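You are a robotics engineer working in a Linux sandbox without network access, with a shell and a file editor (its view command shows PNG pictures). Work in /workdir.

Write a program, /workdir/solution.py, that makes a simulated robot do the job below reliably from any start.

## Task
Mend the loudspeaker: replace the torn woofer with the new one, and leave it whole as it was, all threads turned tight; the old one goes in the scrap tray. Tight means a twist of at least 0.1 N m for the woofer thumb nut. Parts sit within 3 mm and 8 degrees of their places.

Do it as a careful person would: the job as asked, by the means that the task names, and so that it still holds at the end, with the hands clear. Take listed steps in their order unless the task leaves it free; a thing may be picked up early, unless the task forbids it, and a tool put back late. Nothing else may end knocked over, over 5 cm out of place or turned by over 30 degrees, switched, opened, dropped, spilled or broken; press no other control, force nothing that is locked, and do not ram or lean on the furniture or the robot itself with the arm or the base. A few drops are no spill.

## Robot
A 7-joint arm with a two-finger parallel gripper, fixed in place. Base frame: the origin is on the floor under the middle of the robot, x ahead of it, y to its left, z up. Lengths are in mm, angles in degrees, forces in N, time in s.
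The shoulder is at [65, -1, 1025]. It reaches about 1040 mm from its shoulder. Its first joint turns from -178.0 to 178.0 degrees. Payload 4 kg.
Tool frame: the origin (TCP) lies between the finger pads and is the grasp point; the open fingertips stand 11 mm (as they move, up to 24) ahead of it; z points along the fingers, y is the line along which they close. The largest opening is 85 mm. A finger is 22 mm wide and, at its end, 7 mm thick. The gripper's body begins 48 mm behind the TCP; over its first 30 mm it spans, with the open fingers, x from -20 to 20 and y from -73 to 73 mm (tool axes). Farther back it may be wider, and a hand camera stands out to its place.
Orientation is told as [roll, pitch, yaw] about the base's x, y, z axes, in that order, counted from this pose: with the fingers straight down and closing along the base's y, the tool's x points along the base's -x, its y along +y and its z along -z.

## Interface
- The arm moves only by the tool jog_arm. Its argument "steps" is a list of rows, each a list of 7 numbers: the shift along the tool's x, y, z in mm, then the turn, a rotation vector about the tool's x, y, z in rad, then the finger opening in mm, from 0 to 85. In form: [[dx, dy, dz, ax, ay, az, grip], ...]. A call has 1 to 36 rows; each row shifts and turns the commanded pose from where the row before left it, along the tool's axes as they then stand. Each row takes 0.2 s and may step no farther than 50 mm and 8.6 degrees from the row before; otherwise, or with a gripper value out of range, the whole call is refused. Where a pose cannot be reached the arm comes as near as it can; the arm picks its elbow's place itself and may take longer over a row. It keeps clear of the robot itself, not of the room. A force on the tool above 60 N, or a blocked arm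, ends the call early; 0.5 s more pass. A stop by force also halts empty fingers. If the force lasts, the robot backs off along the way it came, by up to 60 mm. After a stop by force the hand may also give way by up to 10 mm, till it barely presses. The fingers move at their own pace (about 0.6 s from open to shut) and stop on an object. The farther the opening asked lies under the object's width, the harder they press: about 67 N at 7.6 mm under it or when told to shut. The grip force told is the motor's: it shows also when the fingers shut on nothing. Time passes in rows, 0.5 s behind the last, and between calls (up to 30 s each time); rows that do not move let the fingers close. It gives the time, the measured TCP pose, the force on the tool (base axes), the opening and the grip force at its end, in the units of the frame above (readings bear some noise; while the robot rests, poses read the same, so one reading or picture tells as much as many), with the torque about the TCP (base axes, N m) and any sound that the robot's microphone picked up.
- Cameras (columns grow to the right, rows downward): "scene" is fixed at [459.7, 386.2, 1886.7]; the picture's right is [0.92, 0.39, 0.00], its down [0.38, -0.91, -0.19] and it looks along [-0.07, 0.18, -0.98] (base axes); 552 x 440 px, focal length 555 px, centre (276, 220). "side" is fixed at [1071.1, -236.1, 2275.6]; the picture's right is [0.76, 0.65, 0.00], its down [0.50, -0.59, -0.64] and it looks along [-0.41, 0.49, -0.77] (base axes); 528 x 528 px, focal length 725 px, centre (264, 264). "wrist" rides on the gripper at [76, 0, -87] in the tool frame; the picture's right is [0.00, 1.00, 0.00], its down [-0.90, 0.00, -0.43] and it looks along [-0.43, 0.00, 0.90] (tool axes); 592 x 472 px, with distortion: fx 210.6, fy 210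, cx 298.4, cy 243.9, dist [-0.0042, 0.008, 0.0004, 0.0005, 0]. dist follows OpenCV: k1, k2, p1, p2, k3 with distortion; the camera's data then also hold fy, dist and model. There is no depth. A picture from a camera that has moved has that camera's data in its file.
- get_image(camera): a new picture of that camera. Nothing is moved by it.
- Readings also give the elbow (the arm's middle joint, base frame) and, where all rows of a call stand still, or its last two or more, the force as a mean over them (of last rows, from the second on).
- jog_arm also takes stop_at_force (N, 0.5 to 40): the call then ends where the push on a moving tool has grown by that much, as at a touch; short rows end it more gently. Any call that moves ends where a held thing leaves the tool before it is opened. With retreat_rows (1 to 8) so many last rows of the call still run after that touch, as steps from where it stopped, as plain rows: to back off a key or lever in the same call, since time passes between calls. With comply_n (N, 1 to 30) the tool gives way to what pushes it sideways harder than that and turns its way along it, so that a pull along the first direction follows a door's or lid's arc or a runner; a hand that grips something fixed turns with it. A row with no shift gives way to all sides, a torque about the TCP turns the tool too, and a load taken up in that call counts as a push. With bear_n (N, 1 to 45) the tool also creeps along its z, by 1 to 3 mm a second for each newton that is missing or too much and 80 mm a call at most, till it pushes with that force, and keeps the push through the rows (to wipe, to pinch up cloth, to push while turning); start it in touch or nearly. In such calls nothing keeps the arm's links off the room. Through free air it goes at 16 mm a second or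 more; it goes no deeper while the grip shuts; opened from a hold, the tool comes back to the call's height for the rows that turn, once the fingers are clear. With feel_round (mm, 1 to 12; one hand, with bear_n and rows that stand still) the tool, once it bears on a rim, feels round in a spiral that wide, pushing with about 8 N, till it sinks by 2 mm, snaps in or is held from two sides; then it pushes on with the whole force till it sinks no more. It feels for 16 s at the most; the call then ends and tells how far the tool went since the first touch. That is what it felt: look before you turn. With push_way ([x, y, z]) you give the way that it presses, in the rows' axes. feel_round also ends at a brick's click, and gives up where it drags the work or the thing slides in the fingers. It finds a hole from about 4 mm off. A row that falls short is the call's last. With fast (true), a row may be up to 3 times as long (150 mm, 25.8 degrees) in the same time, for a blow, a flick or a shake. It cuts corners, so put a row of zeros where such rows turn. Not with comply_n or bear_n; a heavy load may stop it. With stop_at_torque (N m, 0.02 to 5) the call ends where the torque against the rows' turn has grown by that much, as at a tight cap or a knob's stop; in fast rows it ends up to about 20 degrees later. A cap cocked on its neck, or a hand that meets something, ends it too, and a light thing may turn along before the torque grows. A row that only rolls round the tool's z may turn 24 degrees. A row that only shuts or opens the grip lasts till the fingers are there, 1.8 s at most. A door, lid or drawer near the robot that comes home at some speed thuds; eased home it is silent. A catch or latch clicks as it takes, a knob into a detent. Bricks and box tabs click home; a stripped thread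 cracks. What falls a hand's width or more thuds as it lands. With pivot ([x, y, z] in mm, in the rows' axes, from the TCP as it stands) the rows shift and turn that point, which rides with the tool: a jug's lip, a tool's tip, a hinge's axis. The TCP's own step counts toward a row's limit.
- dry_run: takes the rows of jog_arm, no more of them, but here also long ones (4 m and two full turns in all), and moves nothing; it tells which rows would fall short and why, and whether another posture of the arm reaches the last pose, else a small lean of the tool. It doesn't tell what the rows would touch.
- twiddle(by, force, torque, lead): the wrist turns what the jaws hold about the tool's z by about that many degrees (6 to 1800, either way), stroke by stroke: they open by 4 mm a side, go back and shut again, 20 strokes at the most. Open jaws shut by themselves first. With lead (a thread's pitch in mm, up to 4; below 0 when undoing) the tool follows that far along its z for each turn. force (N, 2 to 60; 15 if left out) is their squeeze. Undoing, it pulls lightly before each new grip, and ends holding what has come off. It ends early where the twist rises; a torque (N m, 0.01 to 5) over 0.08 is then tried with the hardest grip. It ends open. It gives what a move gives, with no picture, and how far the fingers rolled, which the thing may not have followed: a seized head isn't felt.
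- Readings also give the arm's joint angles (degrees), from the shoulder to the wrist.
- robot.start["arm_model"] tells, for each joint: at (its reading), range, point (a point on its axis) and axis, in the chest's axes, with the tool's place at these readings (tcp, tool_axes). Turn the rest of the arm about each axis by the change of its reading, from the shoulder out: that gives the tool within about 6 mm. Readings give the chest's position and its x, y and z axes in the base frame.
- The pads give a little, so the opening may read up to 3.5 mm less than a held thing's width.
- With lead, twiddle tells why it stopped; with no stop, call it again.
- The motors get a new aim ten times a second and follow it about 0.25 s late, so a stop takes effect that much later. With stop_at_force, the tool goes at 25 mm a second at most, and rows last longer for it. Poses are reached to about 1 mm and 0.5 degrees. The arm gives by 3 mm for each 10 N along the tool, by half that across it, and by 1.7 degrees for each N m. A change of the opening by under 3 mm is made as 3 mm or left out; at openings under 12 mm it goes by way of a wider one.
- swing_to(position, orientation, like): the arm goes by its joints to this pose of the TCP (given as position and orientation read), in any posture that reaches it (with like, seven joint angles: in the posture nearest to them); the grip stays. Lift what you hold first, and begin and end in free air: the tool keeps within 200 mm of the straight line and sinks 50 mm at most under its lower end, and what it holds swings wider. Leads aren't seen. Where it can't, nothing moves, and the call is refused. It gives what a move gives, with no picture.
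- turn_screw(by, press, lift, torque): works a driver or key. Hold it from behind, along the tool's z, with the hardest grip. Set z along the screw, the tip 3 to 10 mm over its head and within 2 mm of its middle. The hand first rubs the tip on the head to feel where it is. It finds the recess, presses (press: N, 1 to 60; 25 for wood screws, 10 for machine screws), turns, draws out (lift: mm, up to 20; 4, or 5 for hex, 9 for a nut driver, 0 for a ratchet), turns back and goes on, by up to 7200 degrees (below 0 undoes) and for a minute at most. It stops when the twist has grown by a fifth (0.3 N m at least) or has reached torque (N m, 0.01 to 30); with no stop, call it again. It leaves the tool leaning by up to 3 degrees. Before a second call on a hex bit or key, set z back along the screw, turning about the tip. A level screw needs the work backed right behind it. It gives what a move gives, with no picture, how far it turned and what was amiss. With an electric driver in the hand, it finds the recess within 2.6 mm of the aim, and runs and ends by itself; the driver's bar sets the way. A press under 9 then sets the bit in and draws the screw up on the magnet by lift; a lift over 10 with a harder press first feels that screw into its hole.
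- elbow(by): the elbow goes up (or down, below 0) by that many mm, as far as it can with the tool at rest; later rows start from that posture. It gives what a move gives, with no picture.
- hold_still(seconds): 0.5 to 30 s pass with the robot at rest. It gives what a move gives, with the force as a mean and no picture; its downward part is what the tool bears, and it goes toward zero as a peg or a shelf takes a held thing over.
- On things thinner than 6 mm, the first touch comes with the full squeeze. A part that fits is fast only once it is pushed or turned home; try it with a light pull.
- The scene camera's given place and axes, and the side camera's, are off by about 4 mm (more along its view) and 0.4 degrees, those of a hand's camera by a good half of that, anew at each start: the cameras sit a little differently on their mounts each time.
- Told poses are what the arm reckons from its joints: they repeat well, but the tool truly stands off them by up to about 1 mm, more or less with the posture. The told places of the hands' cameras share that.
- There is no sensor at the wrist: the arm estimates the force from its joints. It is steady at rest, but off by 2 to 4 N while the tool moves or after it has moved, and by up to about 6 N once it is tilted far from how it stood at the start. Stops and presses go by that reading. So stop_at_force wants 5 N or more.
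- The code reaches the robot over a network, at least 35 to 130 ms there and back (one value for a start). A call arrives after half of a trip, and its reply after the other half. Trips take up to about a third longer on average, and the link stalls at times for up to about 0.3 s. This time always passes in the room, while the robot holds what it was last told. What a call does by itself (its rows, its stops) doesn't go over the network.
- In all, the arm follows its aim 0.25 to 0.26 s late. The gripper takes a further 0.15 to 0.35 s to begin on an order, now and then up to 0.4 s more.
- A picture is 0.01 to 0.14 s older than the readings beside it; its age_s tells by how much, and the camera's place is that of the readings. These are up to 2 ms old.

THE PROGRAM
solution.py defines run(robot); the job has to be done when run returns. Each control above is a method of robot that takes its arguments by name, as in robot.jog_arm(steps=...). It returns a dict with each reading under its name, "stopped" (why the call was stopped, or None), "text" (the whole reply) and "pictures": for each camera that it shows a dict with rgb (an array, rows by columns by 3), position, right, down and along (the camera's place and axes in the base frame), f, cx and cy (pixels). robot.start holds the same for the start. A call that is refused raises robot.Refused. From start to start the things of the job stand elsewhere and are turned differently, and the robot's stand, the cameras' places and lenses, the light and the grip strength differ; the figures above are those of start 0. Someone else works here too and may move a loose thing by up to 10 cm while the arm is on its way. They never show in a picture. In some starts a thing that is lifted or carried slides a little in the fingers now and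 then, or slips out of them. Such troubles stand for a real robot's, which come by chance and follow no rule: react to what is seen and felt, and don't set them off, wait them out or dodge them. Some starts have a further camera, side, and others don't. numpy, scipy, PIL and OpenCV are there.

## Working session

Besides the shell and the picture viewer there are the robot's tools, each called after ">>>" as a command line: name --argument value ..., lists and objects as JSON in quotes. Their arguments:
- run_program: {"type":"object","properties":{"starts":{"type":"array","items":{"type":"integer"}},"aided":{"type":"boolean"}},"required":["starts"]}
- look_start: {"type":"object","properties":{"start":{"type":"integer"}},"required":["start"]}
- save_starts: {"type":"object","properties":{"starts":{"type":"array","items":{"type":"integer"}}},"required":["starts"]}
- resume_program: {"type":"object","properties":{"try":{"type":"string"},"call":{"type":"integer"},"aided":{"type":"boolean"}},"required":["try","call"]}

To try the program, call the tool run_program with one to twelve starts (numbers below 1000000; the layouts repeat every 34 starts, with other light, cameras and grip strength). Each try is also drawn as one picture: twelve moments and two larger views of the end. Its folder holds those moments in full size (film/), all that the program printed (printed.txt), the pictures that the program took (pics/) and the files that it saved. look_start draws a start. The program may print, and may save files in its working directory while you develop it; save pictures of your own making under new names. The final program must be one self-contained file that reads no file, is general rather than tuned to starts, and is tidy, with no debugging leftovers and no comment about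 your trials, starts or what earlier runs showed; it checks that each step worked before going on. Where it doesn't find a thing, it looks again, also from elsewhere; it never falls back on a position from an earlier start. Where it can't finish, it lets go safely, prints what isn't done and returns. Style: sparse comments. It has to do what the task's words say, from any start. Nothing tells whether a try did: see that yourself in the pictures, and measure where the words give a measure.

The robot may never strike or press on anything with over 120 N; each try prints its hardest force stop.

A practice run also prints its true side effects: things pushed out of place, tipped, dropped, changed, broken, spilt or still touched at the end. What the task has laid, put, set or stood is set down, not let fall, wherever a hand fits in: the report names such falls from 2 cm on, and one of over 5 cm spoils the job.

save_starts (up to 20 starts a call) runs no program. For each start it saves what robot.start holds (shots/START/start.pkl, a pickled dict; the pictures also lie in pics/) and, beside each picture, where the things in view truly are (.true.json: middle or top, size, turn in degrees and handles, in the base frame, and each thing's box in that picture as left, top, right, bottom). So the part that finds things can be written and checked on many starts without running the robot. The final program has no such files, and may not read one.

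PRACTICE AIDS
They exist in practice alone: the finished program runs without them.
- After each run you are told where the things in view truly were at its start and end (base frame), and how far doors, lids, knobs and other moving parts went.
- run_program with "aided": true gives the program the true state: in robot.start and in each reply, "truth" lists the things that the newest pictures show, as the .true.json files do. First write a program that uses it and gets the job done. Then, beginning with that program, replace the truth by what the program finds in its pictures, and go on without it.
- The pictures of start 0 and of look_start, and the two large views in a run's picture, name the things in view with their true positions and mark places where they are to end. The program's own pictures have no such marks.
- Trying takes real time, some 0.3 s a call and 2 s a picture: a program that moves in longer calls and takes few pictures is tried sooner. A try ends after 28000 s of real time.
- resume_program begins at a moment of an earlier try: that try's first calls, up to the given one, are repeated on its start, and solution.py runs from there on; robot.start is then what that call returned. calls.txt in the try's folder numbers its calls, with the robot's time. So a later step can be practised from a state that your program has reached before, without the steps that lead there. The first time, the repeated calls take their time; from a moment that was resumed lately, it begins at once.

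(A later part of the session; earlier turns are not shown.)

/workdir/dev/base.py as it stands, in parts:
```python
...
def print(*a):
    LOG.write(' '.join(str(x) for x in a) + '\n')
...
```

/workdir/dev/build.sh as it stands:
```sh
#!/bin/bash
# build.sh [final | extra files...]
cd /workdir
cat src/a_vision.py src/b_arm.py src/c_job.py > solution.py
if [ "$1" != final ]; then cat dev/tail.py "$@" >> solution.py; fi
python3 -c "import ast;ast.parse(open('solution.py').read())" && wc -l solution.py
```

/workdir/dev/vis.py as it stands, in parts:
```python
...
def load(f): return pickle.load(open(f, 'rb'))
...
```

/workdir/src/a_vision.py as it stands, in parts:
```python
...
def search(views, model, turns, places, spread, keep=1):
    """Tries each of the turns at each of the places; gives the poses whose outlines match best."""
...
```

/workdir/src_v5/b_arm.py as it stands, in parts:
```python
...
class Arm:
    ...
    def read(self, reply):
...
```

>>> run_program --starts '[1036,2041,2042,2044,2045,2047,2049,2050,2052,2053,2055,2057]'

```text
start 1036: the program ran to its end; ended at 1677 s after 592 calls; force stops 0; side effects: none; picture: runs/027_start1036/film.png
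truly, at the start (base frame, mm): new woofer middle [256.0, 355.0, 790.0], turned 117.0 degrees; woofer thumb nut middle [358.0, 255.0, 872.0], turned -45.0 degrees; woofer thumb nut middle [431.0, 328.0, 872.0], turned -45.0 degrees; woofer thumb nut middle [431.0, 181.0, 872.0], turned -45.0 degrees; woofer thumb nut middle [505.0, 255.0, 872.0], turned -45.0 degrees; speaker guard middle [431.0, 255.0, 878.0], turned -45.0 degrees; torn woofer middle [431.0, 255.0, 840.0], turned -45.0 degrees; scrap tray top [658.0, 50.0, 763.0], turned -45.0 degrees; loudspeaker middle [460.0, 226.0, 816.0], turned -45.0 degrees; repair board middle [428.0, 230.0, 754.0], turned -45.0 degrees
truly, at the end (base frame, mm): new woofer middle [432.0, 256.0, 840.0], turned 135.0 degrees; woofer thumb nut middle [358.0, 256.0, 872.0], turned 140.0 degrees; woofer thumb nut middle [432.0, 329.0, 872.0], turned 168.0 degrees; woofer thumb nut middle [431.0, 182.0, 872.0], turned 144.0 degrees; woofer thumb nut middle [505.0, 256.0, 872.0], turned 178.0 degrees; speaker guard middle [432.0, 256.0, 878.0], turned -45.0 degrees; torn woofer middle [657.0, 51.0, 794.0], turned -45.0 degrees; scrap tray top [658.0, 50.0, 763.0], turned -45.0 degrees; loudspeaker middle [460.0, 227.0, 816.0], turned -45.0 degrees; repair board middle [428.0, 230.0, 754.0], turned -45.0 degrees; pencil middle [435.0, 541.0, 753.0], turned -45.0 degrees; scrap tray middle [658.0, 50.0, 771.0], turned -45.0 degrees; pencil middle [418.0, 558.0, 753.0], turned -45.0 degrees; heavy stapler lever middle [673.0, 581.0, 954.0], turned to -0.0 degrees (shut 0.0, open 32.0); pencil middle [401.0, 575.0, 753.0], turned -45.0 degrees; pencil middle [384.0, 592.0, 753.0], turned -45.0 degrees
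truly, parts that move: heavy stapler lever turns from 0 (shut) to 32 (open) degrees: -0 at the start, -0 to -0 on the way, -0 at the end; label printer print key slides from 0 (shut) to 3 (open) mm: -0 at the start, -0 to -0 on the way, -0 at the end; postal scale tare key slides from 0 (shut) to 3 (open) mm: -0 at the start, -0 to -0 on the way, -0 at the end; postal scale power key slides from 0 (shut) to 3 (open) mm: -0 at the start, -0 to -0 on the way, -0 at the end; hole punch lever turns from 0 (shut) to 34 (open) degrees: -0 at the start, -0 to -0 on the way, -0 at the end; adding machine one key slides from 0 (shut) to 3 (open) mm: -0 at the start, -0 to -0 on the way, -0 at the end; adding machine two key slides from 0 (shut) to 3 (open) mm: -0 at the start, -0 to -0 on the way, -0 at the end; adding machine three key slides from 0 (shut) to 3 (open) mm: -0 at the start, -0 to -0 on the way, -0 at the end
The loudspeaker is mended.

start 2041: the program ran to its end; ended at 1662 s after 608 calls; force stops 0; side effects: none; picture: runs/027_start2041/film.png
truly, at the start (base frame, mm): new woofer middle [-13.0, 656.0, 790.0], turned -93.0 degrees; woofer thumb nut middle [173.0, 533.0, 872.0], turned 0.0 degrees; woofer thumb nut middle [173.0, 637.0, 872.0], turned 0.0 degrees; woofer thumb nut middle [277.0, 533.0, 872.0], turned 0.0 degrees; woofer thumb nut middle [277.0, 637.0, 872.0], turned 0.0 degrees; speaker guard middle [225.0, 585.0, 878.0], turned 0.0 degrees; torn woofer middle [225.0, 585.0, 840.0], turned 0.0 degrees; scrap tray top [530.0, 600.0, 763.0], turned 0.0 degrees
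truly, at the end (base frame, mm): new woofer middle [227.0, 586.0, 840.0], turned -90.0 degrees; woofer thumb nut middle [174.0, 534.0, 872.0], turned -127.0 degrees; woofer thumb nut middle [174.0, 638.0, 872.0], turned -13.0 degrees; woofer thumb nut middle [278.0, 534.0, 872.0], turned -136.0 degrees; woofer thumb nut middle [278.0, 638.0, 872.0], turned -14.0 degrees; speaker guard middle [226.0, 586.0, 878.0], turned 0.0 degrees; torn woofer middle [529.0, 601.0, 794.0], turned 0.0 degrees; scrap tray top [530.0, 600.0, 763.0], turned 0.0 degrees; loudspeaker middle [266.0, 586.0, 816.0], turned 0.0 degrees; repair board middle [240.0, 565.0, 754.0], turned 0.0 degrees; pencil middle [25.0, 790.0, 753.0], turned 0.0 degrees; scrap tray middle [530.0, 600.0, 771.0], turned 0.0 degrees; pencil middle [1.0, 790.0, 753.0], turned 0.0 degrees; heavy stapler lever middle [165.0, 987.0, 954.0], turned to -0.0 degrees (shut 0.0, open 32.0); pencil middle [-23.0, 790.0, 753.0], turned 0.0 degrees; pencil middle [-47.0, 790.0, 753.0], turned 0.0 degrees
truly, parts that move: heavy stapler lever turns from 0 (shut) to 32 (open) degrees: -0 at the start, -0 to -0 on the way, -0 at the end; label printer print key slides from 0 (shut) to 3 (open) mm: -0 at the start, -0 to -0 on the way, -0 at the end; postal scale tare key slides from 0 (shut) to 3 (open) mm: -0 at the start, -0 to -0 on the way, -0 at the end; postal scale power key slides from 0 (shut) to 3 (open) mm: -0 at the start, -0 to -0 on the way, -0 at the end; hole punch lever turns from 0 (shut) to 34 (open) degrees: -0 at the start, -0 to -0 on the way, -0 at the end; adding machine seven key slides from 0 (shut) to 3 (open) mm: -0 at the start, -0 to -0 on the way, -0 at the end
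The loudspeaker is mended.

start 2042: the program ran to its end; ended at 1508 s after 562 calls; force stops 0; side effects: none; picture: runs/027_start2042/film.png
truly, at the start (base frame, mm): new woofer middle [410.0, 550.0, 790.0], turned 3.0 degrees; woofer thumb nut middle [464.0, 361.0, 872.0], turned -45.0 degrees; woofer thumb nut middle [537.0, 434.0, 872.0], turned -45.0 degrees; woofer thumb nut middle [537.0, 287.0, 872.0], turned -45.0 degrees; woofer thumb nut middle [611.0, 361.0, 872.0], turned -45.0 degrees; speaker guard middle [537.0, 361.0, 878.0], turned -45.0 degrees; torn woofer middle [537.0, 361.0, 840.0], turned -45.0 degrees; scrap tray top [764.0, 156.0, 763.0], turned -45.0 degrees
truly, at the end (base frame, mm): new woofer middle [537.0, 361.0, 840.0], turned 45.0 degrees; woofer thumb nut middle [463.0, 361.0, 872.0], turned -147.0 degrees; woofer thumb nut middle [537.0, 434.0, 872.0], turned -59.0 degrees; woofer thumb nut middle [537.0, 287.0, 872.0], turned -136.0 degrees; woofer thumb nut middle [610.0, 361.0, 872.0], turned -63.0 degrees; speaker guard middle [537.0, 361.0, 878.0], turned -45.0 degrees; torn woofer middle [763.0, 158.0, 794.0], turned -45.0 degrees; scrap tray top [763.0, 156.0, 763.0], turned -45.0 degrees; loudspeaker middle [565.0, 332.0, 816.0], turned -45.0 degrees; repair board middle [534.0, 336.0, 754.0], turned -45.0 degrees; pencil middle [541.0, 647.0, 753.0], turned -45.0 degrees; scrap tray middle [763.0, 156.0, 771.0], turned -45.0 degrees; pencil middle [524.0, 664.0, 753.0], turned -45.0 degrees; heavy stapler lever middle [779.0, 687.0, 954.0], turned to -0.0 degrees (shut 0.0, open 32.0); pencil middle [507.0, 681.0, 753.0], turned -45.0 degrees; pencil middle [490.0, 698.0, 753.0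], turned -45.0 degrees
truly, parts that move: heavy stapler lever turns from 0 (shut) to 32 (open) degrees: -0 at the start, -0 to -0 on the way, -0 at the end; postal scale tare key slides from 0 (shut) to 3 (open) mm: -0 at the start, -0 to -0 on the way, -0 at the end; label printer print key slides from 0 (shut) to 3 (open) mm: -0 at the start, -0 to -0 on the way, -0 at the end; hole punch lever turns from 0 (shut) to 34 (open) degrees: -0 at the start, -0 to -0 on the way, -0 at the end; hole punch chad tray slides from 0 (shut) to 120 (open) mm: 0 at the start, 0 to 0 on the way, 0 at the end
The loudspeaker is mended.

start 2044: the program ran to its end; ended at 1562 s after 576 calls; force stops 0; side effects: none; picture: runs/027_start2044/film.png
truly, at the start (base frame, mm): new woofer middle [5.0, 562.0, 790.0], turned -140.0 degrees; woofer thumb nut middle [173.0, 533.0, 872.0], turned 0.0 degrees; woofer thumb nut middle [173.0, 637.0, 872.0], turned 0.0 degrees; woofer thumb nut middle [277.0, 533.0, 872.0], turned 0.0 degrees; woofer thumb nut middle [277.0, 637.0, 872.0], turned 0.0 degrees; speaker guard middle [225.0, 585.0, 878.0], turned 0.0 degrees; torn woofer middle [225.0, 585.0, 840.0], turned 0.0 degrees; scrap tray top [530.0, 600.0, 763.0], turned 0.0 degrees
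truly, at the end (base frame, mm): new woofer middle [226.0, 584.0, 840.0], turned -180.0 degrees; woofer thumb nut middle [173.0, 532.0, 872.0], turned -89.0 degrees; woofer thumb nut middle [173.0, 636.0, 872.0], turned -6.0 degrees; woofer thumb nut middle [277.0, 532.0, 872.0], turned -86.0 degrees; woofer thumb nut middle [277.0, 636.0, 872.0], turned -4.0 degrees; speaker guard middle [225.0, 584.0, 878.0], turned 0.0 degrees; torn woofer middle [529.0, 601.0, 794.0], turned 0.0 degrees; scrap tray top [530.0, 600.0, 763.0], turned 0.0 degrees; loudspeaker middle [265.0, 584.0, 816.0], turned 0.0 degrees; repair board middle [240.0, 565.0, 754.0], turned 0.0 degrees; pencil middle [25.0, 790.0, 753.0], turned 0.0 degrees; scrap tray middle [530.0, 600.0, 771.0], turned 0.0 degrees; pencil middle [1.0, 790.0, 753.0], turned 0.0 degrees; heavy stapler lever middle [165.0, 987.0, 954.0], turned to -0.0 degrees (shut 0.0, open 32.0); pencil middle [-23.0, 790.0, 753.0], turned 0.0 degrees; pencil middle [-47.0, 790.0, 753.0], turned 0.0 degrees
truly, parts that move: heavy stapler lever turns from 0 (shut) to 32 (open) degrees: -0 at the start, -0 to -0 on the way, -0 at the end; label printer print key slides from 0 (shut) to 3 (open) mm: -0 at the start, -0 to -0 on the way, -0 at the end; postal scale tare key slides from 0 (shut) to 3 (open) mm: -0 at the start, -0 to -0 on the way, -0 at the end; postal scale power key slides from 0 (shut) to 3 (open) mm: -0 at the start, -0 to -0 on the way, -0 at the end; hole punch lever turns from 0 (shut) to 34 (open) degrees: -0 at the start, -0 to -0 on the way, -0 at the end; adding machine four key slides from 0 (shut) to 3 (open) mm: -0 at the start, -0 to -0 on the way, -0 at the end; adding machine five key slides from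 0 (shut) to 3 (open) mm: -0 at the start, -0 to -0 on the way, -0 at the end; adding machine six key slides from 0 (shut) to 3 (open) mm: -0 at the start, -0 to -0 on the way, -0 at the end
The loudspeaker is mended.

start 2045: the program ran to its end; ended at 1612 s after 597 calls; force stops 0; side effects: none; picture: runs/027_start2045/film.png
truly, at the start (base frame, mm): new woofer middle [288.0, 409.0, 790.0], turned -151.0 degrees; woofer thumb nut middle [393.0, 219.0, 872.0], turned -45.0 degrees; woofer thumb nut middle [467.0, 293.0, 872.0], turned -45.0 degrees; woofer thumb nut middle [467.0, 146.0, 872.0], turned -45.0 degrees; woofer thumb nut middle [540.0, 219.0, 872.0], turned -45.0 degrees; speaker guard middle [467.0, 219.0, 878.0], turned -45.0 degrees; torn woofer middle [467.0, 219.0, 840.0], turned -45.0 degrees; scrap tray top [693.0, 14.0, 763.0], turned -45.0 degrees
truly, at the end (base frame, mm): new woofer middle [465.0, 220.0, 840.0], turned -135.0 degrees; woofer thumb nut middle [392.0, 219.0, 872.0], turned -139.0 degrees; woofer thumb nut middle [466.0, 293.0, 872.0], turned -57.0 degrees; woofer thumb nut middle [466.0, 146.0, 872.0], turned -139.0 degrees; woofer thumb nut middle [539.0, 219.0, 872.0], turned -54.0 degrees; speaker guard middle [466.0, 219.0, 878.0], turned -45.0 degrees; torn woofer middle [692.0, 16.0, 794.0], turned -45.0 degrees; scrap tray top [693.0, 14.0, 763.0], turned -45.0 degrees; loudspeaker middle [494.0, 191.0, 816.0], turned -45.0 degrees; repair board middle [463.0, 195.0, 754.0], turned -45.0 degrees; pencil middle [470.0, 506.0, 753.0], turned -45.0 degrees; scrap tray middle [693.0, 14.0, 771.0], turned -45.0 degrees; pencil middle [453.0, 523.0, 753.0], turned -45.0 degrees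; pencil middle [436.0, 540.0, 753.0], turned -45.0 degrees; heavy stapler lever middle [708.0, 546.0, 954.0], turned to -0.0 degrees (shut 0.0, open 32.0); pencil middle [419.0, 557.0, 753.0], turned -45.0 degrees
truly, parts that move: heavy stapler lever turns from 0 (shut) to 32 (open) degrees: -0 at the start, -0 to -0 on the way, -0 at the end; label printer print key slides from 0 (shut) to 3 (open) mm: -0 at the start, -0 to -0 on the way, -0 at the end; postal scale tare key slides from 0 (shut) to 3 (open) mm: -0 at the start, -0 to -0 on the way, -0 at the end; postal scale power key slides from 0 (shut) to 3 (open) mm: -0 at the start, -0 to -0 on the way, -0 at the end; hole punch lever turns from 0 (shut) to 34 (open) degrees: -0 at the start, -0 to -0 on the way, -0 at the end; adding machine zero key slides from 0 (shut) to 3 (open) mm: -0 at the start, -0 to -0 on the way, -0 at the end; adding machine total key slides from 0 (shut) to 3 (open) mm: -0 at the start, -0 to -0 on the way, -0 at the end; adding machine one key slides from 0 (shut) to 3 (open) mm: -0 at the start, -0 to -0 on the way, -0 at the end
The loudspeaker is mended.

start 2047: the program ran to its end; ended at 1525 s after 576 calls; force stops 0; side effects: none; picture: runs/027_start2047/film.png
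truly, at the start (base frame, mm): new woofer middle [280.0, 348.0, 790.0], turned -179.0 degrees; woofer thumb nut middle [393.0, 219.0, 872.0], turned -45.0 degrees; woofer thumb nut middle [467.0, 293.0, 872.0], turned -45.0 degrees; woofer thumb nut middle [467.0, 146.0, 872.0], turned -45.0 degrees; woofer thumb nut middle [540.0, 219.0, 872.0], turned -45.0 degrees; speaker guard middle [467.0, 219.0, 878.0], turned -45.0 degrees; torn woofer middle [467.0, 219.0, 840.0], turned -45.0 degrees; scrap tray top [693.0, 14.0, 763.0], turned -45.0 degrees; loudspeaker middle [495.0, 191.0, 816.0], turned -45.0 degrees; repair board middle [463.0, 195.0, 754.0], turned -45.0 degrees; scrap tray middle [693.0, 14.0, 771.0], turned -45.0 degrees
truly, at the end (base frame, mm): new woofer middle [467.0, 220.0, 840.0], turned -135.0 degrees; woofer thumb nut middle [394.0, 220.0, 872.0], turned 171.0 degrees; woofer thumb nut middle [467.0, 294.0, 872.0], turned 156.0 degrees; woofer thumb nut middle [468.0, 146.0, 872.0], turned 137.0 degrees; woofer thumb nut middle [541.0, 220.0, 872.0], turned 161.0 degrees; speaker guard middle [467.0, 220.0, 878.0], turned -45.0 degrees; torn woofer middle [693.0, 17.0, 794.0], turned -45.0 degrees; scrap tray top [693.0, 15.0, 763.0], turned -45.0 degrees; loudspeaker middle [496.0, 192.0, 816.0], turned -45.0 degrees; repair board middle [463.0, 195.0, 754.0], turned -45.0 degrees; pencil middle [470.0, 506.0, 753.0], turned -45.0 degrees; scrap tray middle [693.0, 15.0, 771.0], turned -45.0 degrees; pencil middle [453.0, 523.0, 753.0], turned -45.0 degrees; heavy stapler lever middle [708.0, 546.0, 954.0], turned to -0.0 degrees (shut 0.0, open 32.0); pencil middle [436.0, 540.0, 753.0], turned -45.0 degrees; pencil middle [419.0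, 557.0, 753.0], turned -45.0 degrees
truly, parts that move: heavy stapler lever turns from 0 (shut) to 32 (open) degrees: -0 at the start, -0 to -0 on the way, -0 at the end; label printer print key slides from 0 (shut) to 3 (open) mm: -0 at the start, -0 to -0 on the way, -0 at the end; postal scale tare key slides from 0 (shut) to 3 (open) mm: -0 at the start, -0 to -0 on the way, -0 at the end; postal scale power key slides from 0 (shut) to 3 (open) mm: -0 at the start, -0 to -0 on the way, -0 at the end; hole punch lever turns from 0 (shut) to 34 (open) degrees: -0 at the start, -0 to -0 on the way, -0 at the end; adding machine zero key slides from 0 (shut) to 3 (open) mm: -0 at the start, -0 to -0 on the way, -0 at the end; adding machine total key slides from 0 (shut) to 3 (open) mm: -0 at the start, -0 to -0 on the way, -0 at the end; adding machine one key slides from 0 (shut) to 3 (open) mm: -0 at the start, -0 to -0 on the way, -0 at the end
The loudspeaker is mended.

start 2049: the program ran to its end; ended at 1659 s after 638 calls; force stops 0; side effects: none; picture: runs/027_start2049/film.png
truly, at the start (base frame, mm): new woofer middle [95.0, 521.0, 790.0], turned -131.0 degrees; woofer thumb nut middle [273.0, 483.0, 872.0], turned 0.0 degrees; woofer thumb nut middle [273.0, 587.0, 872.0], turned 0.0 degrees; woofer thumb nut middle [377.0, 483.0, 872.0], turned 0.0 degrees; woofer thumb nut middle [377.0, 587.0, 872.0], turned 0.0 degrees; speaker guard middle [325.0, 535.0, 878.0], turned 0.0 degrees; torn woofer middle [325.0, 535.0, 840.0], turned 0.0 degrees; scrap tray top [630.0, 550.0, 763.0], turned 0.0 degrees; loudspeaker middle [365.0, 535.0, 816.0], turned 0.0 degrees
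truly, at the end (base frame, mm): new woofer middle [326.0, 534.0, 840.0], turned -90.0 degrees; woofer thumb nut middle [274.0, 481.0, 872.0], turned -157.0 degrees; woofer thumb nut middle [274.0, 585.0, 872.0], turned -141.0 degrees; woofer thumb nut middle [378.0, 481.0, 872.0], turned -145.0 degrees; woofer thumb nut middle [378.0, 585.0, 872.0], turned -6.0 degrees; speaker guard middle [326.0, 533.0, 878.0], turned 0.0 degrees; torn woofer middle [630.0, 550.0, 794.0], turned 0.0 degrees; scrap tray top [630.0, 549.0, 763.0], turned 0.0 degrees; loudspeaker middle [366.0, 533.0, 816.0], turned 0.0 degrees; repair board middle [340.0, 514.0, 754.0], turned 0.0 degrees; pencil middle [125.0, 740.0, 753.0], turned 0.0 degrees; scrap tray middle [630.0, 549.0, 771.0], turned 0.0 degrees; pencil middle [101.0, 740.0, 753.0], turned 0.0 degrees; heavy stapler lever middle [265.0, 937.0, 954.0], turned to -0.0 degrees (shut 0.0, open 32.0); pencil middle [77.0, 740.0, 753.0], turned 0.0 degrees; pencil middle [53.0, 740.0, 753.0], turned 0.0 degrees
truly, parts that move: heavy stapler lever turns from 0 (shut) to 32 (open) degrees: -0 at the start, -0 to -0 on the way, -0 at the end; label printer print key slides from 0 (shut) to 3 (open) mm: -0 at the start, -0 to -0 on the way, -0 at the end; postal scale tare key slides from 0 (shut) to 3 (open) mm: -0 at the start, -0 to -0 on the way, -0 at the end; postal scale power key slides from 0 (shut) to 3 (open) mm: -0 at the start, -0 to -0 on the way, -0 at the end; hole punch lever turns from 0 (shut) to 34 (open) degrees: -0 at the start, -0 to -0 on the way, -0 at the end; hole punch chad tray slides from 0 (shut) to 120 (open) mm: 0 at the start, 0 to 0 on the way, 0 at the end
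The loudspeaker is mended.

start 2050: the program ran to its end; ended at 1535 s after 573 calls; force stops 0; side effects: none; picture: runs/027_start2050/film.png
truly, at the start (base frame, mm): new woofer middle [417.0, 537.0, 790.0], turned 109.0 degrees; woofer thumb nut middle [464.0, 361.0, 872.0], turned -45.0 degrees; woofer thumb nut middle [537.0, 434.0, 872.0], turned -45.0 degrees; woofer thumb nut middle [537.0, 287.0, 872.0], turned -45.0 degrees; woofer thumb nut middle [611.0, 361.0, 872.0], turned -45.0 degrees; speaker guard middle [537.0, 361.0, 878.0], turned -45.0 degrees; torn woofer middle [537.0, 361.0, 840.0], turned -45.0 degrees; scrap tray top [764.0, 156.0, 763.0], turned -45.0 degrees
truly, at the end (base frame, mm): new woofer middle [537.0, 360.0, 840.0], turned 135.0 degrees; woofer thumb nut middle [464.0, 361.0, 872.0], turned -141.0 degrees; woofer thumb nut middle [538.0, 434.0, 872.0], turned -71.0 degrees; woofer thumb nut middle [537.0, 287.0, 872.0], turned -162.0 degrees; woofer thumb nut middle [611.0, 361.0, 872.0], turned -59.0 degrees; speaker guard middle [538.0, 361.0, 878.0], turned -45.0 degrees; torn woofer middle [764.0, 156.0, 794.0], turned -45.0 degrees; scrap tray top [764.0, 156.0, 763.0], turned -45.0 degrees; loudspeaker middle [566.0, 332.0, 816.0], turned -45.0 degrees; repair board middle [534.0, 336.0, 754.0], turned -45.0 degrees; pencil middle [541.0, 647.0, 753.0], turned -45.0 degrees; scrap tray middle [764.0, 156.0, 771.0], turned -45.0 degrees; pencil middle [524.0, 664.0, 753.0], turned -45.0 degrees; heavy stapler lever middle [779.0, 687.0, 954.0], turned to -0.0 degrees (shut 0.0, open 32.0); pencil middle [507.0, 681.0, 753.0], turned -45.0 degrees; pencil middle [490.0, 698.0, 753.0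], turned -45.0 degrees
truly, parts that move: heavy stapler lever turns from 0 (shut) to 32 (open) degrees: -0 at the start, -0 to -0 on the way, -0 at the end; label printer print key slides from 0 (shut) to 3 (open) mm: -0 at the start, -0 to -0 on the way, -0 at the end; postal scale tare key slides from 0 (shut) to 3 (open) mm: -0 at the start, -0 to -0 on the way, -0 at the end; postal scale power key slides from 0 (shut) to 3 (open) mm: -0 at the start, -0 to -0 on the way, -0 at the end; hole punch lever turns from 0 (shut) to 34 (open) degrees: -0 at the start, -0 to -0 on the way, -0 at the end; hole punch chad tray slides from 0 (shut) to 120 (open) mm: 0 at the start, 0 to 0 on the way, 0 at the end
The loudspeaker is mended.

start 2052: the program ran to its end; ended at 1541 s after 580 calls; force stops 0; side effects: none; picture: runs/027_start2052/film.png
truly, at the start (base frame, mm): new woofer middle [325.0, 420.0, 790.0], turned -142.0 degrees; woofer thumb nut middle [428.0, 325.0, 872.0], turned -45.0 degrees; woofer thumb nut middle [502.0, 399.0, 872.0], turned -45.0 degrees; woofer thumb nut middle [502.0, 252.0, 872.0], turned -45.0 degrees; woofer thumb nut middle [576.0, 325.0, 872.0], turned -45.0 degrees; speaker guard middle [502.0, 325.0, 878.0], turned -45.0 degrees; torn woofer middle [502.0, 325.0, 840.0], turned -45.0 degrees; scrap tray top [728.0, 120.0, 763.0], turned -45.0 degrees
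truly, at the end (base frame, mm): new woofer middle [502.0, 325.0, 840.0], turned -135.0 degrees; woofer thumb nut middle [428.0, 326.0, 872.0], turned 144.0 degrees; woofer thumb nut middle [501.0, 399.0, 872.0], turned -163.0 degrees; woofer thumb nut middle [501.0, 252.0, 872.0], turned 152.0 degrees; woofer thumb nut middle [575.0, 326.0, 872.0], turned -143.0 degrees; speaker guard middle [501.0, 326.0, 878.0], turned -45.0 degrees; torn woofer middle [730.0, 124.0, 794.0], turned -45.0 degrees; scrap tray top [728.0, 120.0, 763.0], turned -45.0 degrees; loudspeaker middle [530.0, 297.0, 816.0], turned -45.0 degrees; repair board middle [498.0, 301.0, 754.0], turned -45.0 degrees; pencil middle [506.0, 612.0, 753.0], turned -45.0 degrees; scrap tray middle [728.0, 120.0, 771.0], turned -45.0 degrees; pencil middle [489.0, 629.0, 753.0], turned -45.0 degrees; heavy stapler lever middle [744.0, 652.0, 954.0], turned to -0.0 degrees (shut 0.0, open 32.0); pencil middle [472.0, 646.0, 753.0], turned -45.0 degrees; pencil middle [455.0, 663.0, 753.0], turned -45.0 degrees
truly, parts that move: heavy stapler lever turns from 0 (shut) to 32 (open) degrees: -0 at the start, -0 to -0 on the way, -0 at the end; label printer print key slides from 0 (shut) to 3 (open) mm: -0 at the start, -0 to -0 on the way, -0 at the end; postal scale tare key slides from 0 (shut) to 3 (open) mm: -0 at the start, -0 to -0 on the way, -0 at the end; hole punch lever turns from 0 (shut) to 34 (open) degrees: -0 at the start, -0 to -0 on the way, -0 at the end; hole punch chad tray slides from 0 (shut) to 120 (open) mm: 0 at the start, 0 to 0 on the way, 0 at the end
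The loudspeaker is mended.

start 2053: the program ran to its end; ended at 1572 s after 567 calls; force stops 0; side effects: none; picture: runs/027_start2053/film.png
truly, at the start (base frame, mm): new woofer middle [73.0, 662.0, 790.0], turned -74.0 degrees; woofer thumb nut middle [223.0, 533.0, 872.0], turned 0.0 degrees; woofer thumb nut middle [223.0, 637.0, 872.0], turned 0.0 degrees; woofer thumb nut middle [327.0, 533.0, 872.0], turned 0.0 degrees; woofer thumb nut middle [327.0, 637.0, 872.0], turned 0.0 degrees; speaker guard middle [275.0, 585.0, 878.0], turned 0.0 degrees; torn woofer middle [275.0, 585.0, 840.0], turned 0.0 degrees; scrap tray top [580.0, 600.0, 763.0], turned 0.0 degrees
truly, at the end (base frame, mm): new woofer middle [275.0, 585.0, 840.0], turned -89.0 degrees; woofer thumb nut middle [223.0, 533.0, 872.0], turned -25.0 degrees; woofer thumb nut middle [223.0, 637.0, 872.0], turned -8.0 degrees; woofer thumb nut middle [327.0, 533.0, 872.0], turned -23.0 degrees; woofer thumb nut middle [327.0, 637.0, 872.0], turned -12.0 degrees; speaker guard middle [275.0, 585.0, 878.0], turned 0.0 degrees; torn woofer middle [579.0, 600.0, 794.0], turned 0.0 degrees; scrap tray top [580.0, 600.0, 763.0], turned 0.0 degrees; loudspeaker middle [315.0, 585.0, 816.0], turned 0.0 degrees; repair board middle [290.0, 565.0, 754.0], turned 0.0 degrees; pencil middle [75.0, 790.0, 753.0], turned 0.0 degrees; scrap tray middle [580.0, 600.0, 771.0], turned 0.0 degrees; pencil middle [51.0, 790.0, 753.0], turned 0.0 degrees; heavy stapler lever middle [215.0, 987.0, 954.0], turned to -0.0 degrees (shut 0.0, open 32.0); pencil middle [27.0, 790.0, 753.0], turned 0.0 degrees; pencil middle [3.0, 790.0, 753.0], turned 0.0 degrees
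truly, parts that move: heavy stapler lever turns from 0 (shut) to 32 (open) degrees: -0 at the start, -0 to -0 on the way, -0 at the end; label printer print key slides from 0 (shut) to 3 (open) mm: -0 at the start, -0 to -0 on the way, -0 at the end; postal scale tare key slides from 0 (shut) to 3 (open) mm: -0 at the start, -0 to -0 on the way, -0 at the end; postal scale power key slides from 0 (shut) to 3 (open) mm: -0 at the start, -0 to -0 on the way, -0 at the end; hole punch chad tray slides from 0 (shut) to 120 (open) mm: 0 at the start, 0 to 0 on the way, 0 at the end
The loudspeaker is mended.

start 2055: the program ran to its end; ended at 1538 s after 586 calls; force stops 0; side effects: none; picture: runs/027_start2055/film.png
truly, at the start (base frame, mm): new woofer middle [286.0, 347.0, 790.0], turned -105.0 degrees; woofer thumb nut middle [428.0, 255.0, 872.0], turned -45.0 degrees; woofer thumb nut middle [502.0, 328.0, 872.0], turned -45.0 degrees; woofer thumb nut middle [502.0, 181.0, 872.0], turned -45.0 degrees; woofer thumb nut middle [576.0, 255.0, 872.0], turned -45.0 degrees; speaker guard middle [502.0, 255.0, 878.0], turned -45.0 degrees; torn woofer middle [502.0, 255.0, 840.0], turned -45.0 degrees; scrap tray top [728.0, 50.0, 763.0], turned -45.0 degrees; loudspeaker middle [530.0, 226.0, 816.0], turned -45.0 degrees; repair board middle [498.0, 230.0, 754.0], turned -45.0 degrees
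truly, at the end (base frame, mm): new woofer middle [500.0, 255.0, 840.0], turned -135.0 degrees; woofer thumb nut middle [427.0, 256.0, 872.0], turned -152.0 degrees; woofer thumb nut middle [500.0, 330.0, 872.0], turned -67.0 degrees; woofer thumb nut middle [501.0, 183.0, 872.0], turned -142.0 degrees; woofer thumb nut middle [574.0, 257.0, 872.0], turned -58.0 degrees; speaker guard middle [500.0, 256.0, 878.0], turned -45.0 degrees; torn woofer middle [729.0, 53.0, 794.0], turned -45.0 degrees; scrap tray top [728.0, 50.0, 763.0], turned -45.0 degrees; loudspeaker middle [529.0, 228.0, 816.0], turned -45.0 degrees; repair board middle [498.0, 230.0, 754.0], turned -45.0 degrees; pencil middle [506.0, 541.0, 753.0], turned -45.0 degrees; scrap tray middle [728.0, 50.0, 771.0], turned -45.0 degrees; pencil middle [489.0, 558.0, 753.0], turned -45.0 degrees; pencil middle [472.0, 575.0, 753.0], turned -45.0 degrees; heavy stapler lever middle [744.0, 581.0, 954.0], turned to -0.0 degrees (shut 0.0, open 32.0); pencil middle [455.0, 592.0, 753.0], turned -45.0 degrees
truly, parts that move: heavy stapler lever turns from 0 (shut) to 32 (open) degrees: -0 at the start, -0 to -0 on the way, -0 at the end; label printer print key slides from 0 (shut) to 3 (open) mm: -0 at the start, -0 to -0 on the way, -0 at the end; postal scale tare key slides from 0 (shut) to 3 (open) mm: -0 at the start, -0 to -0 on the way, -0 at the end; hole punch lever turns from 0 (shut) to 34 (open) degrees: -0 at the start, -0 to -0 on the way, -0 at the end; adding machine power key slides from 0 (shut) to 3 (open) mm: -0 at the start, -0 to -0 on the way, -0 at the end; hole punch chad tray slides from 0 (shut) to 120 (open) mm: 0 at the start, 0 to 0 on the way, 0 at the end
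The loudspeaker is mended.

start 2057: the program ran to its end; ended at 1573 s after 583 calls; force stops 0; side effects: none; picture: runs/027_start2057/film.png
truly, at the start (base frame, mm): new woofer middle [222.0, 388.0, 790.0], turned -131.0 degrees; woofer thumb nut middle [358.0, 255.0, 872.0], turned -45.0 degrees; woofer thumb nut middle [431.0, 328.0, 872.0], turned -45.0 degrees; woofer thumb nut middle [431.0, 181.0, 872.0], turned -45.0 degrees; woofer thumb nut middle [505.0, 255.0, 872.0], turned -45.0 degrees; speaker guard middle [431.0, 255.0, 878.0], turned -45.0 degrees; torn woofer middle [431.0, 255.0, 840.0], turned -45.0 degrees; scrap tray top [658.0, 50.0, 763.0], turned -45.0 degrees; loudspeaker middle [460.0, 226.0, 816.0], turned -45.0 degrees; repair board middle [428.0, 230.0, 754.0], turned -45.0 degrees
truly, at the end (base frame, mm): new woofer middle [429.0, 255.0, 840.0], turned -135.0 degrees; woofer thumb nut middle [356.0, 255.0, 872.0], turned 155.0 degrees; woofer thumb nut middle [429.0, 328.0, 872.0], turned -145.0 degrees; woofer thumb nut middle [430.0, 181.0, 872.0], turned 129.0 degrees; woofer thumb nut middle [503.0, 255.0, 872.0], turned -119.0 degrees; speaker guard middle [430.0, 255.0, 878.0], turned -45.0 degrees; torn woofer middle [657.0, 53.0, 794.0], turned -45.0 degrees; scrap tray top [657.0, 50.0, 763.0], turned -45.0 degrees; loudspeaker middle [458.0, 227.0, 816.0], turned -45.0 degrees; repair board middle [427.0, 230.0, 754.0], turned -45.0 degrees; pencil middle [435.0, 541.0, 753.0], turned -45.0 degrees; scrap tray middle [657.0, 50.0, 771.0], turned -45.0 degrees; pencil middle [418.0, 558.0, 753.0], turned -45.0 degrees; pencil middle [401.0, 575.0, 753.0], turned -45.0 degrees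; heavy stapler lever middle [673.0, 581.0, 954.0], turned to -0.0 degrees (shut 0.0, open 32.0); pencil middle [384.0, 592.0, 753.0], turned -45.0 degrees
truly, parts that move: heavy stapler lever turns from 0 (shut) to 32 (open) degrees: -0 at the start, -0 to -0 on the way, -0 at the end; label printer print key slides from 0 (shut) to 3 (open) mm: -0 at the start, -0 to -0 on the way, -0 at the end; postal scale tare key slides from 0 (shut) to 3 (open) mm: -0 at the start, -0 to -0 on the way, -0 at the end; postal scale power key slides from 0 (shut) to 3 (open) mm: -0 at the start, -0 to -0 on the way, -0 at the end; hole punch lever turns from 0 (shut) to 34 (open) degrees: -0 at the start, -0 to -0 on the way, -0 at the end; adding machine one key slides from 0 (shut) to 3 (open) mm: -0 at the start, -0 to -0 on the way, -0 at the end; adding machine two key slides from 0 (shut) to 3 (open) mm: -0 at the start, -0 to -0 on the way, -0 at the end; adding machine four key slides from 0 (shut) to 3 (open) mm: -0 at the start, -0 to -0 on the way, -0 at the end
The loudspeaker is mended.
```

```bash
cd /workdir && python3 - <<'E'
import glob,re
for f in sorted(glob.glob('runs/027*/log.txt')):
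    L=open(f).read().split('\n'); step=None; ev=[]
    for i,l in enumerate(L):
        if l.startswith('>'): step=l.split()[1]
        if l.startswith('!') : ev.append(step+':'+l[2:60].strip())
        if 'left the tool' in l or 'thud' in l or 'crack' in l: ev.append(step+':'+l[l.index('['+"'"):][:80])
        if '= stand_up' in l or '= retrieve' in l or '= put_back' in l: ev.append(step+':'+l.split()[1])
        if 'check_grip' in l and step=='fit_guard':
            fits=[x for x in L[max(0,i-18):i] if x.strip().startswith('fit')][-17:]
            q=[float(re.search(r' q(\S+)',x).group(1)) for x in fits]
            ev.append('G %.2f vs %.2f %.2f'%(max(q[:15]),q[15],q[16]))
    tw=[l for l in L if ' twi ' in l]
    print(f.split('/')[1], 'twiddles',len(tw),'rose',sum('rose to the torque' in l for l in tw), 'snap',sum('snap' in l and 'heard' in l for l in L), ev)
E
```

```text
027_start1036 twiddles 10 rose 9 snap 1 ['G 0.70 vs 0.49 0.54']
027_start2041 twiddles 10 rose 9 snap 1 ["fit_woofer:['stopped in row 4: the held thing left the tool; the commanded pose is now the ", 'fit_woofer:seat Dropped it slipped out of the fingers', 'G 0.62 vs 0.45 0.50']
027_start2042 twiddles 8 rose 8 snap 1 ['G 0.65 vs 0.49 0.57']
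027_start2044 twiddles 8 rose 8 snap 1 ['G 0.67 vs 0.51 0.54']
027_start2045 twiddles 8 rose 8 snap 1 ["fit_woofer:['stopped in row 3: the held thing left the tool; the commanded pose is now the ", 'fit_woofer:seat Dropped it slipped out of the fingers', 'G 0.67 vs 0.50 0.57']
027_start2047 twiddles 8 rose 8 snap 1 ['G 0.64 vs 0.48 0.52']
027_start2049 twiddles 8 rose 8 snap 1 ["remove_nut:['stopped in row 3: the held thing left the tool; the commanded pose is now the ", 'remove_nut:stand_up', 'G 0.70 vs 0.52 0.49']
027_start2050 twiddles 8 rose 8 snap 1 ['G 0.70 vs 0.55 0.61']
027_start2052 twiddles 8 rose 8 snap 1 ['G 0.65 vs 0.51 0.54']
027_start2053 twiddles 8 rose 8 snap 1 ['G 0.67 vs 0.52 0.58']
027_start2055 twiddles 8 rose 8 snap 1 ['G 0.58 vs 0.41 0.49']
027_start2057 twiddles 8 rose 8 snap 1 ['G 0.62 vs 0.45 0.57']
```

```bash
cd /workdir && grep -n "check_grip" runs/027_start1036/log.txt | tail -1; f=$(ls shots/*/pics/*scene*.true.json | head -1); python3 - "$f" <<'E'
import json,sys
d=json.load(open(sys.argv[1]))
L=d if isinstance(d,list) else d.get('things',d)
for t in L:
    if isinstance(t,dict) and ('woofer' in t.get('name','') or 'guard' in t.get('name','')) and 'nut' not in t['name']: print(t)
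E
dev/build.sh final && cp solution.py final_v6.py && cp -r src src_v6 && python3 -m pyflakes solution.py 2>&1 | head; grep -n "open(\|pickle\|truth" solution.py; md5sum solution.py
```

```text
818:   = check_grip  -> 4.28  held (-0.1 0.3 -49.8 y-0.2 t0.1,-0.1)
{'name': 'new woofer', 'centre': [-6.0, 606.0, 790.0], 'size': [126.0, 126.0, 62.0], 'yaw': 73.0, 'tilt': 0, 'foot_top_z': [759.0, 821.0], 'box': [65, 95, 152, 178]}
{'name': 'speaker guard', 'centre': [225.0, 585.0, 878.0], 'size': [162.0, 170.0, 38.0], 'yaw': 0.0, 'tilt': 0, 'foot_top_z': [859.0, 897.0], 'box': [144, 120, 260, 236]}
{'name': 'torn woofer', 'centre': [225.0, 585.0, 840.0], 'size': [126.0, 126.0, 62.0], 'yaw': 0.0, 'tilt': 0, 'foot_top_z': [809.0, 871.0], 'box': [161, 144, 248, 223]}
1078 solution.py
python3.13: No module named pyflakes
8beae485b317c992c00e22b411d78b0d  solution.py
```

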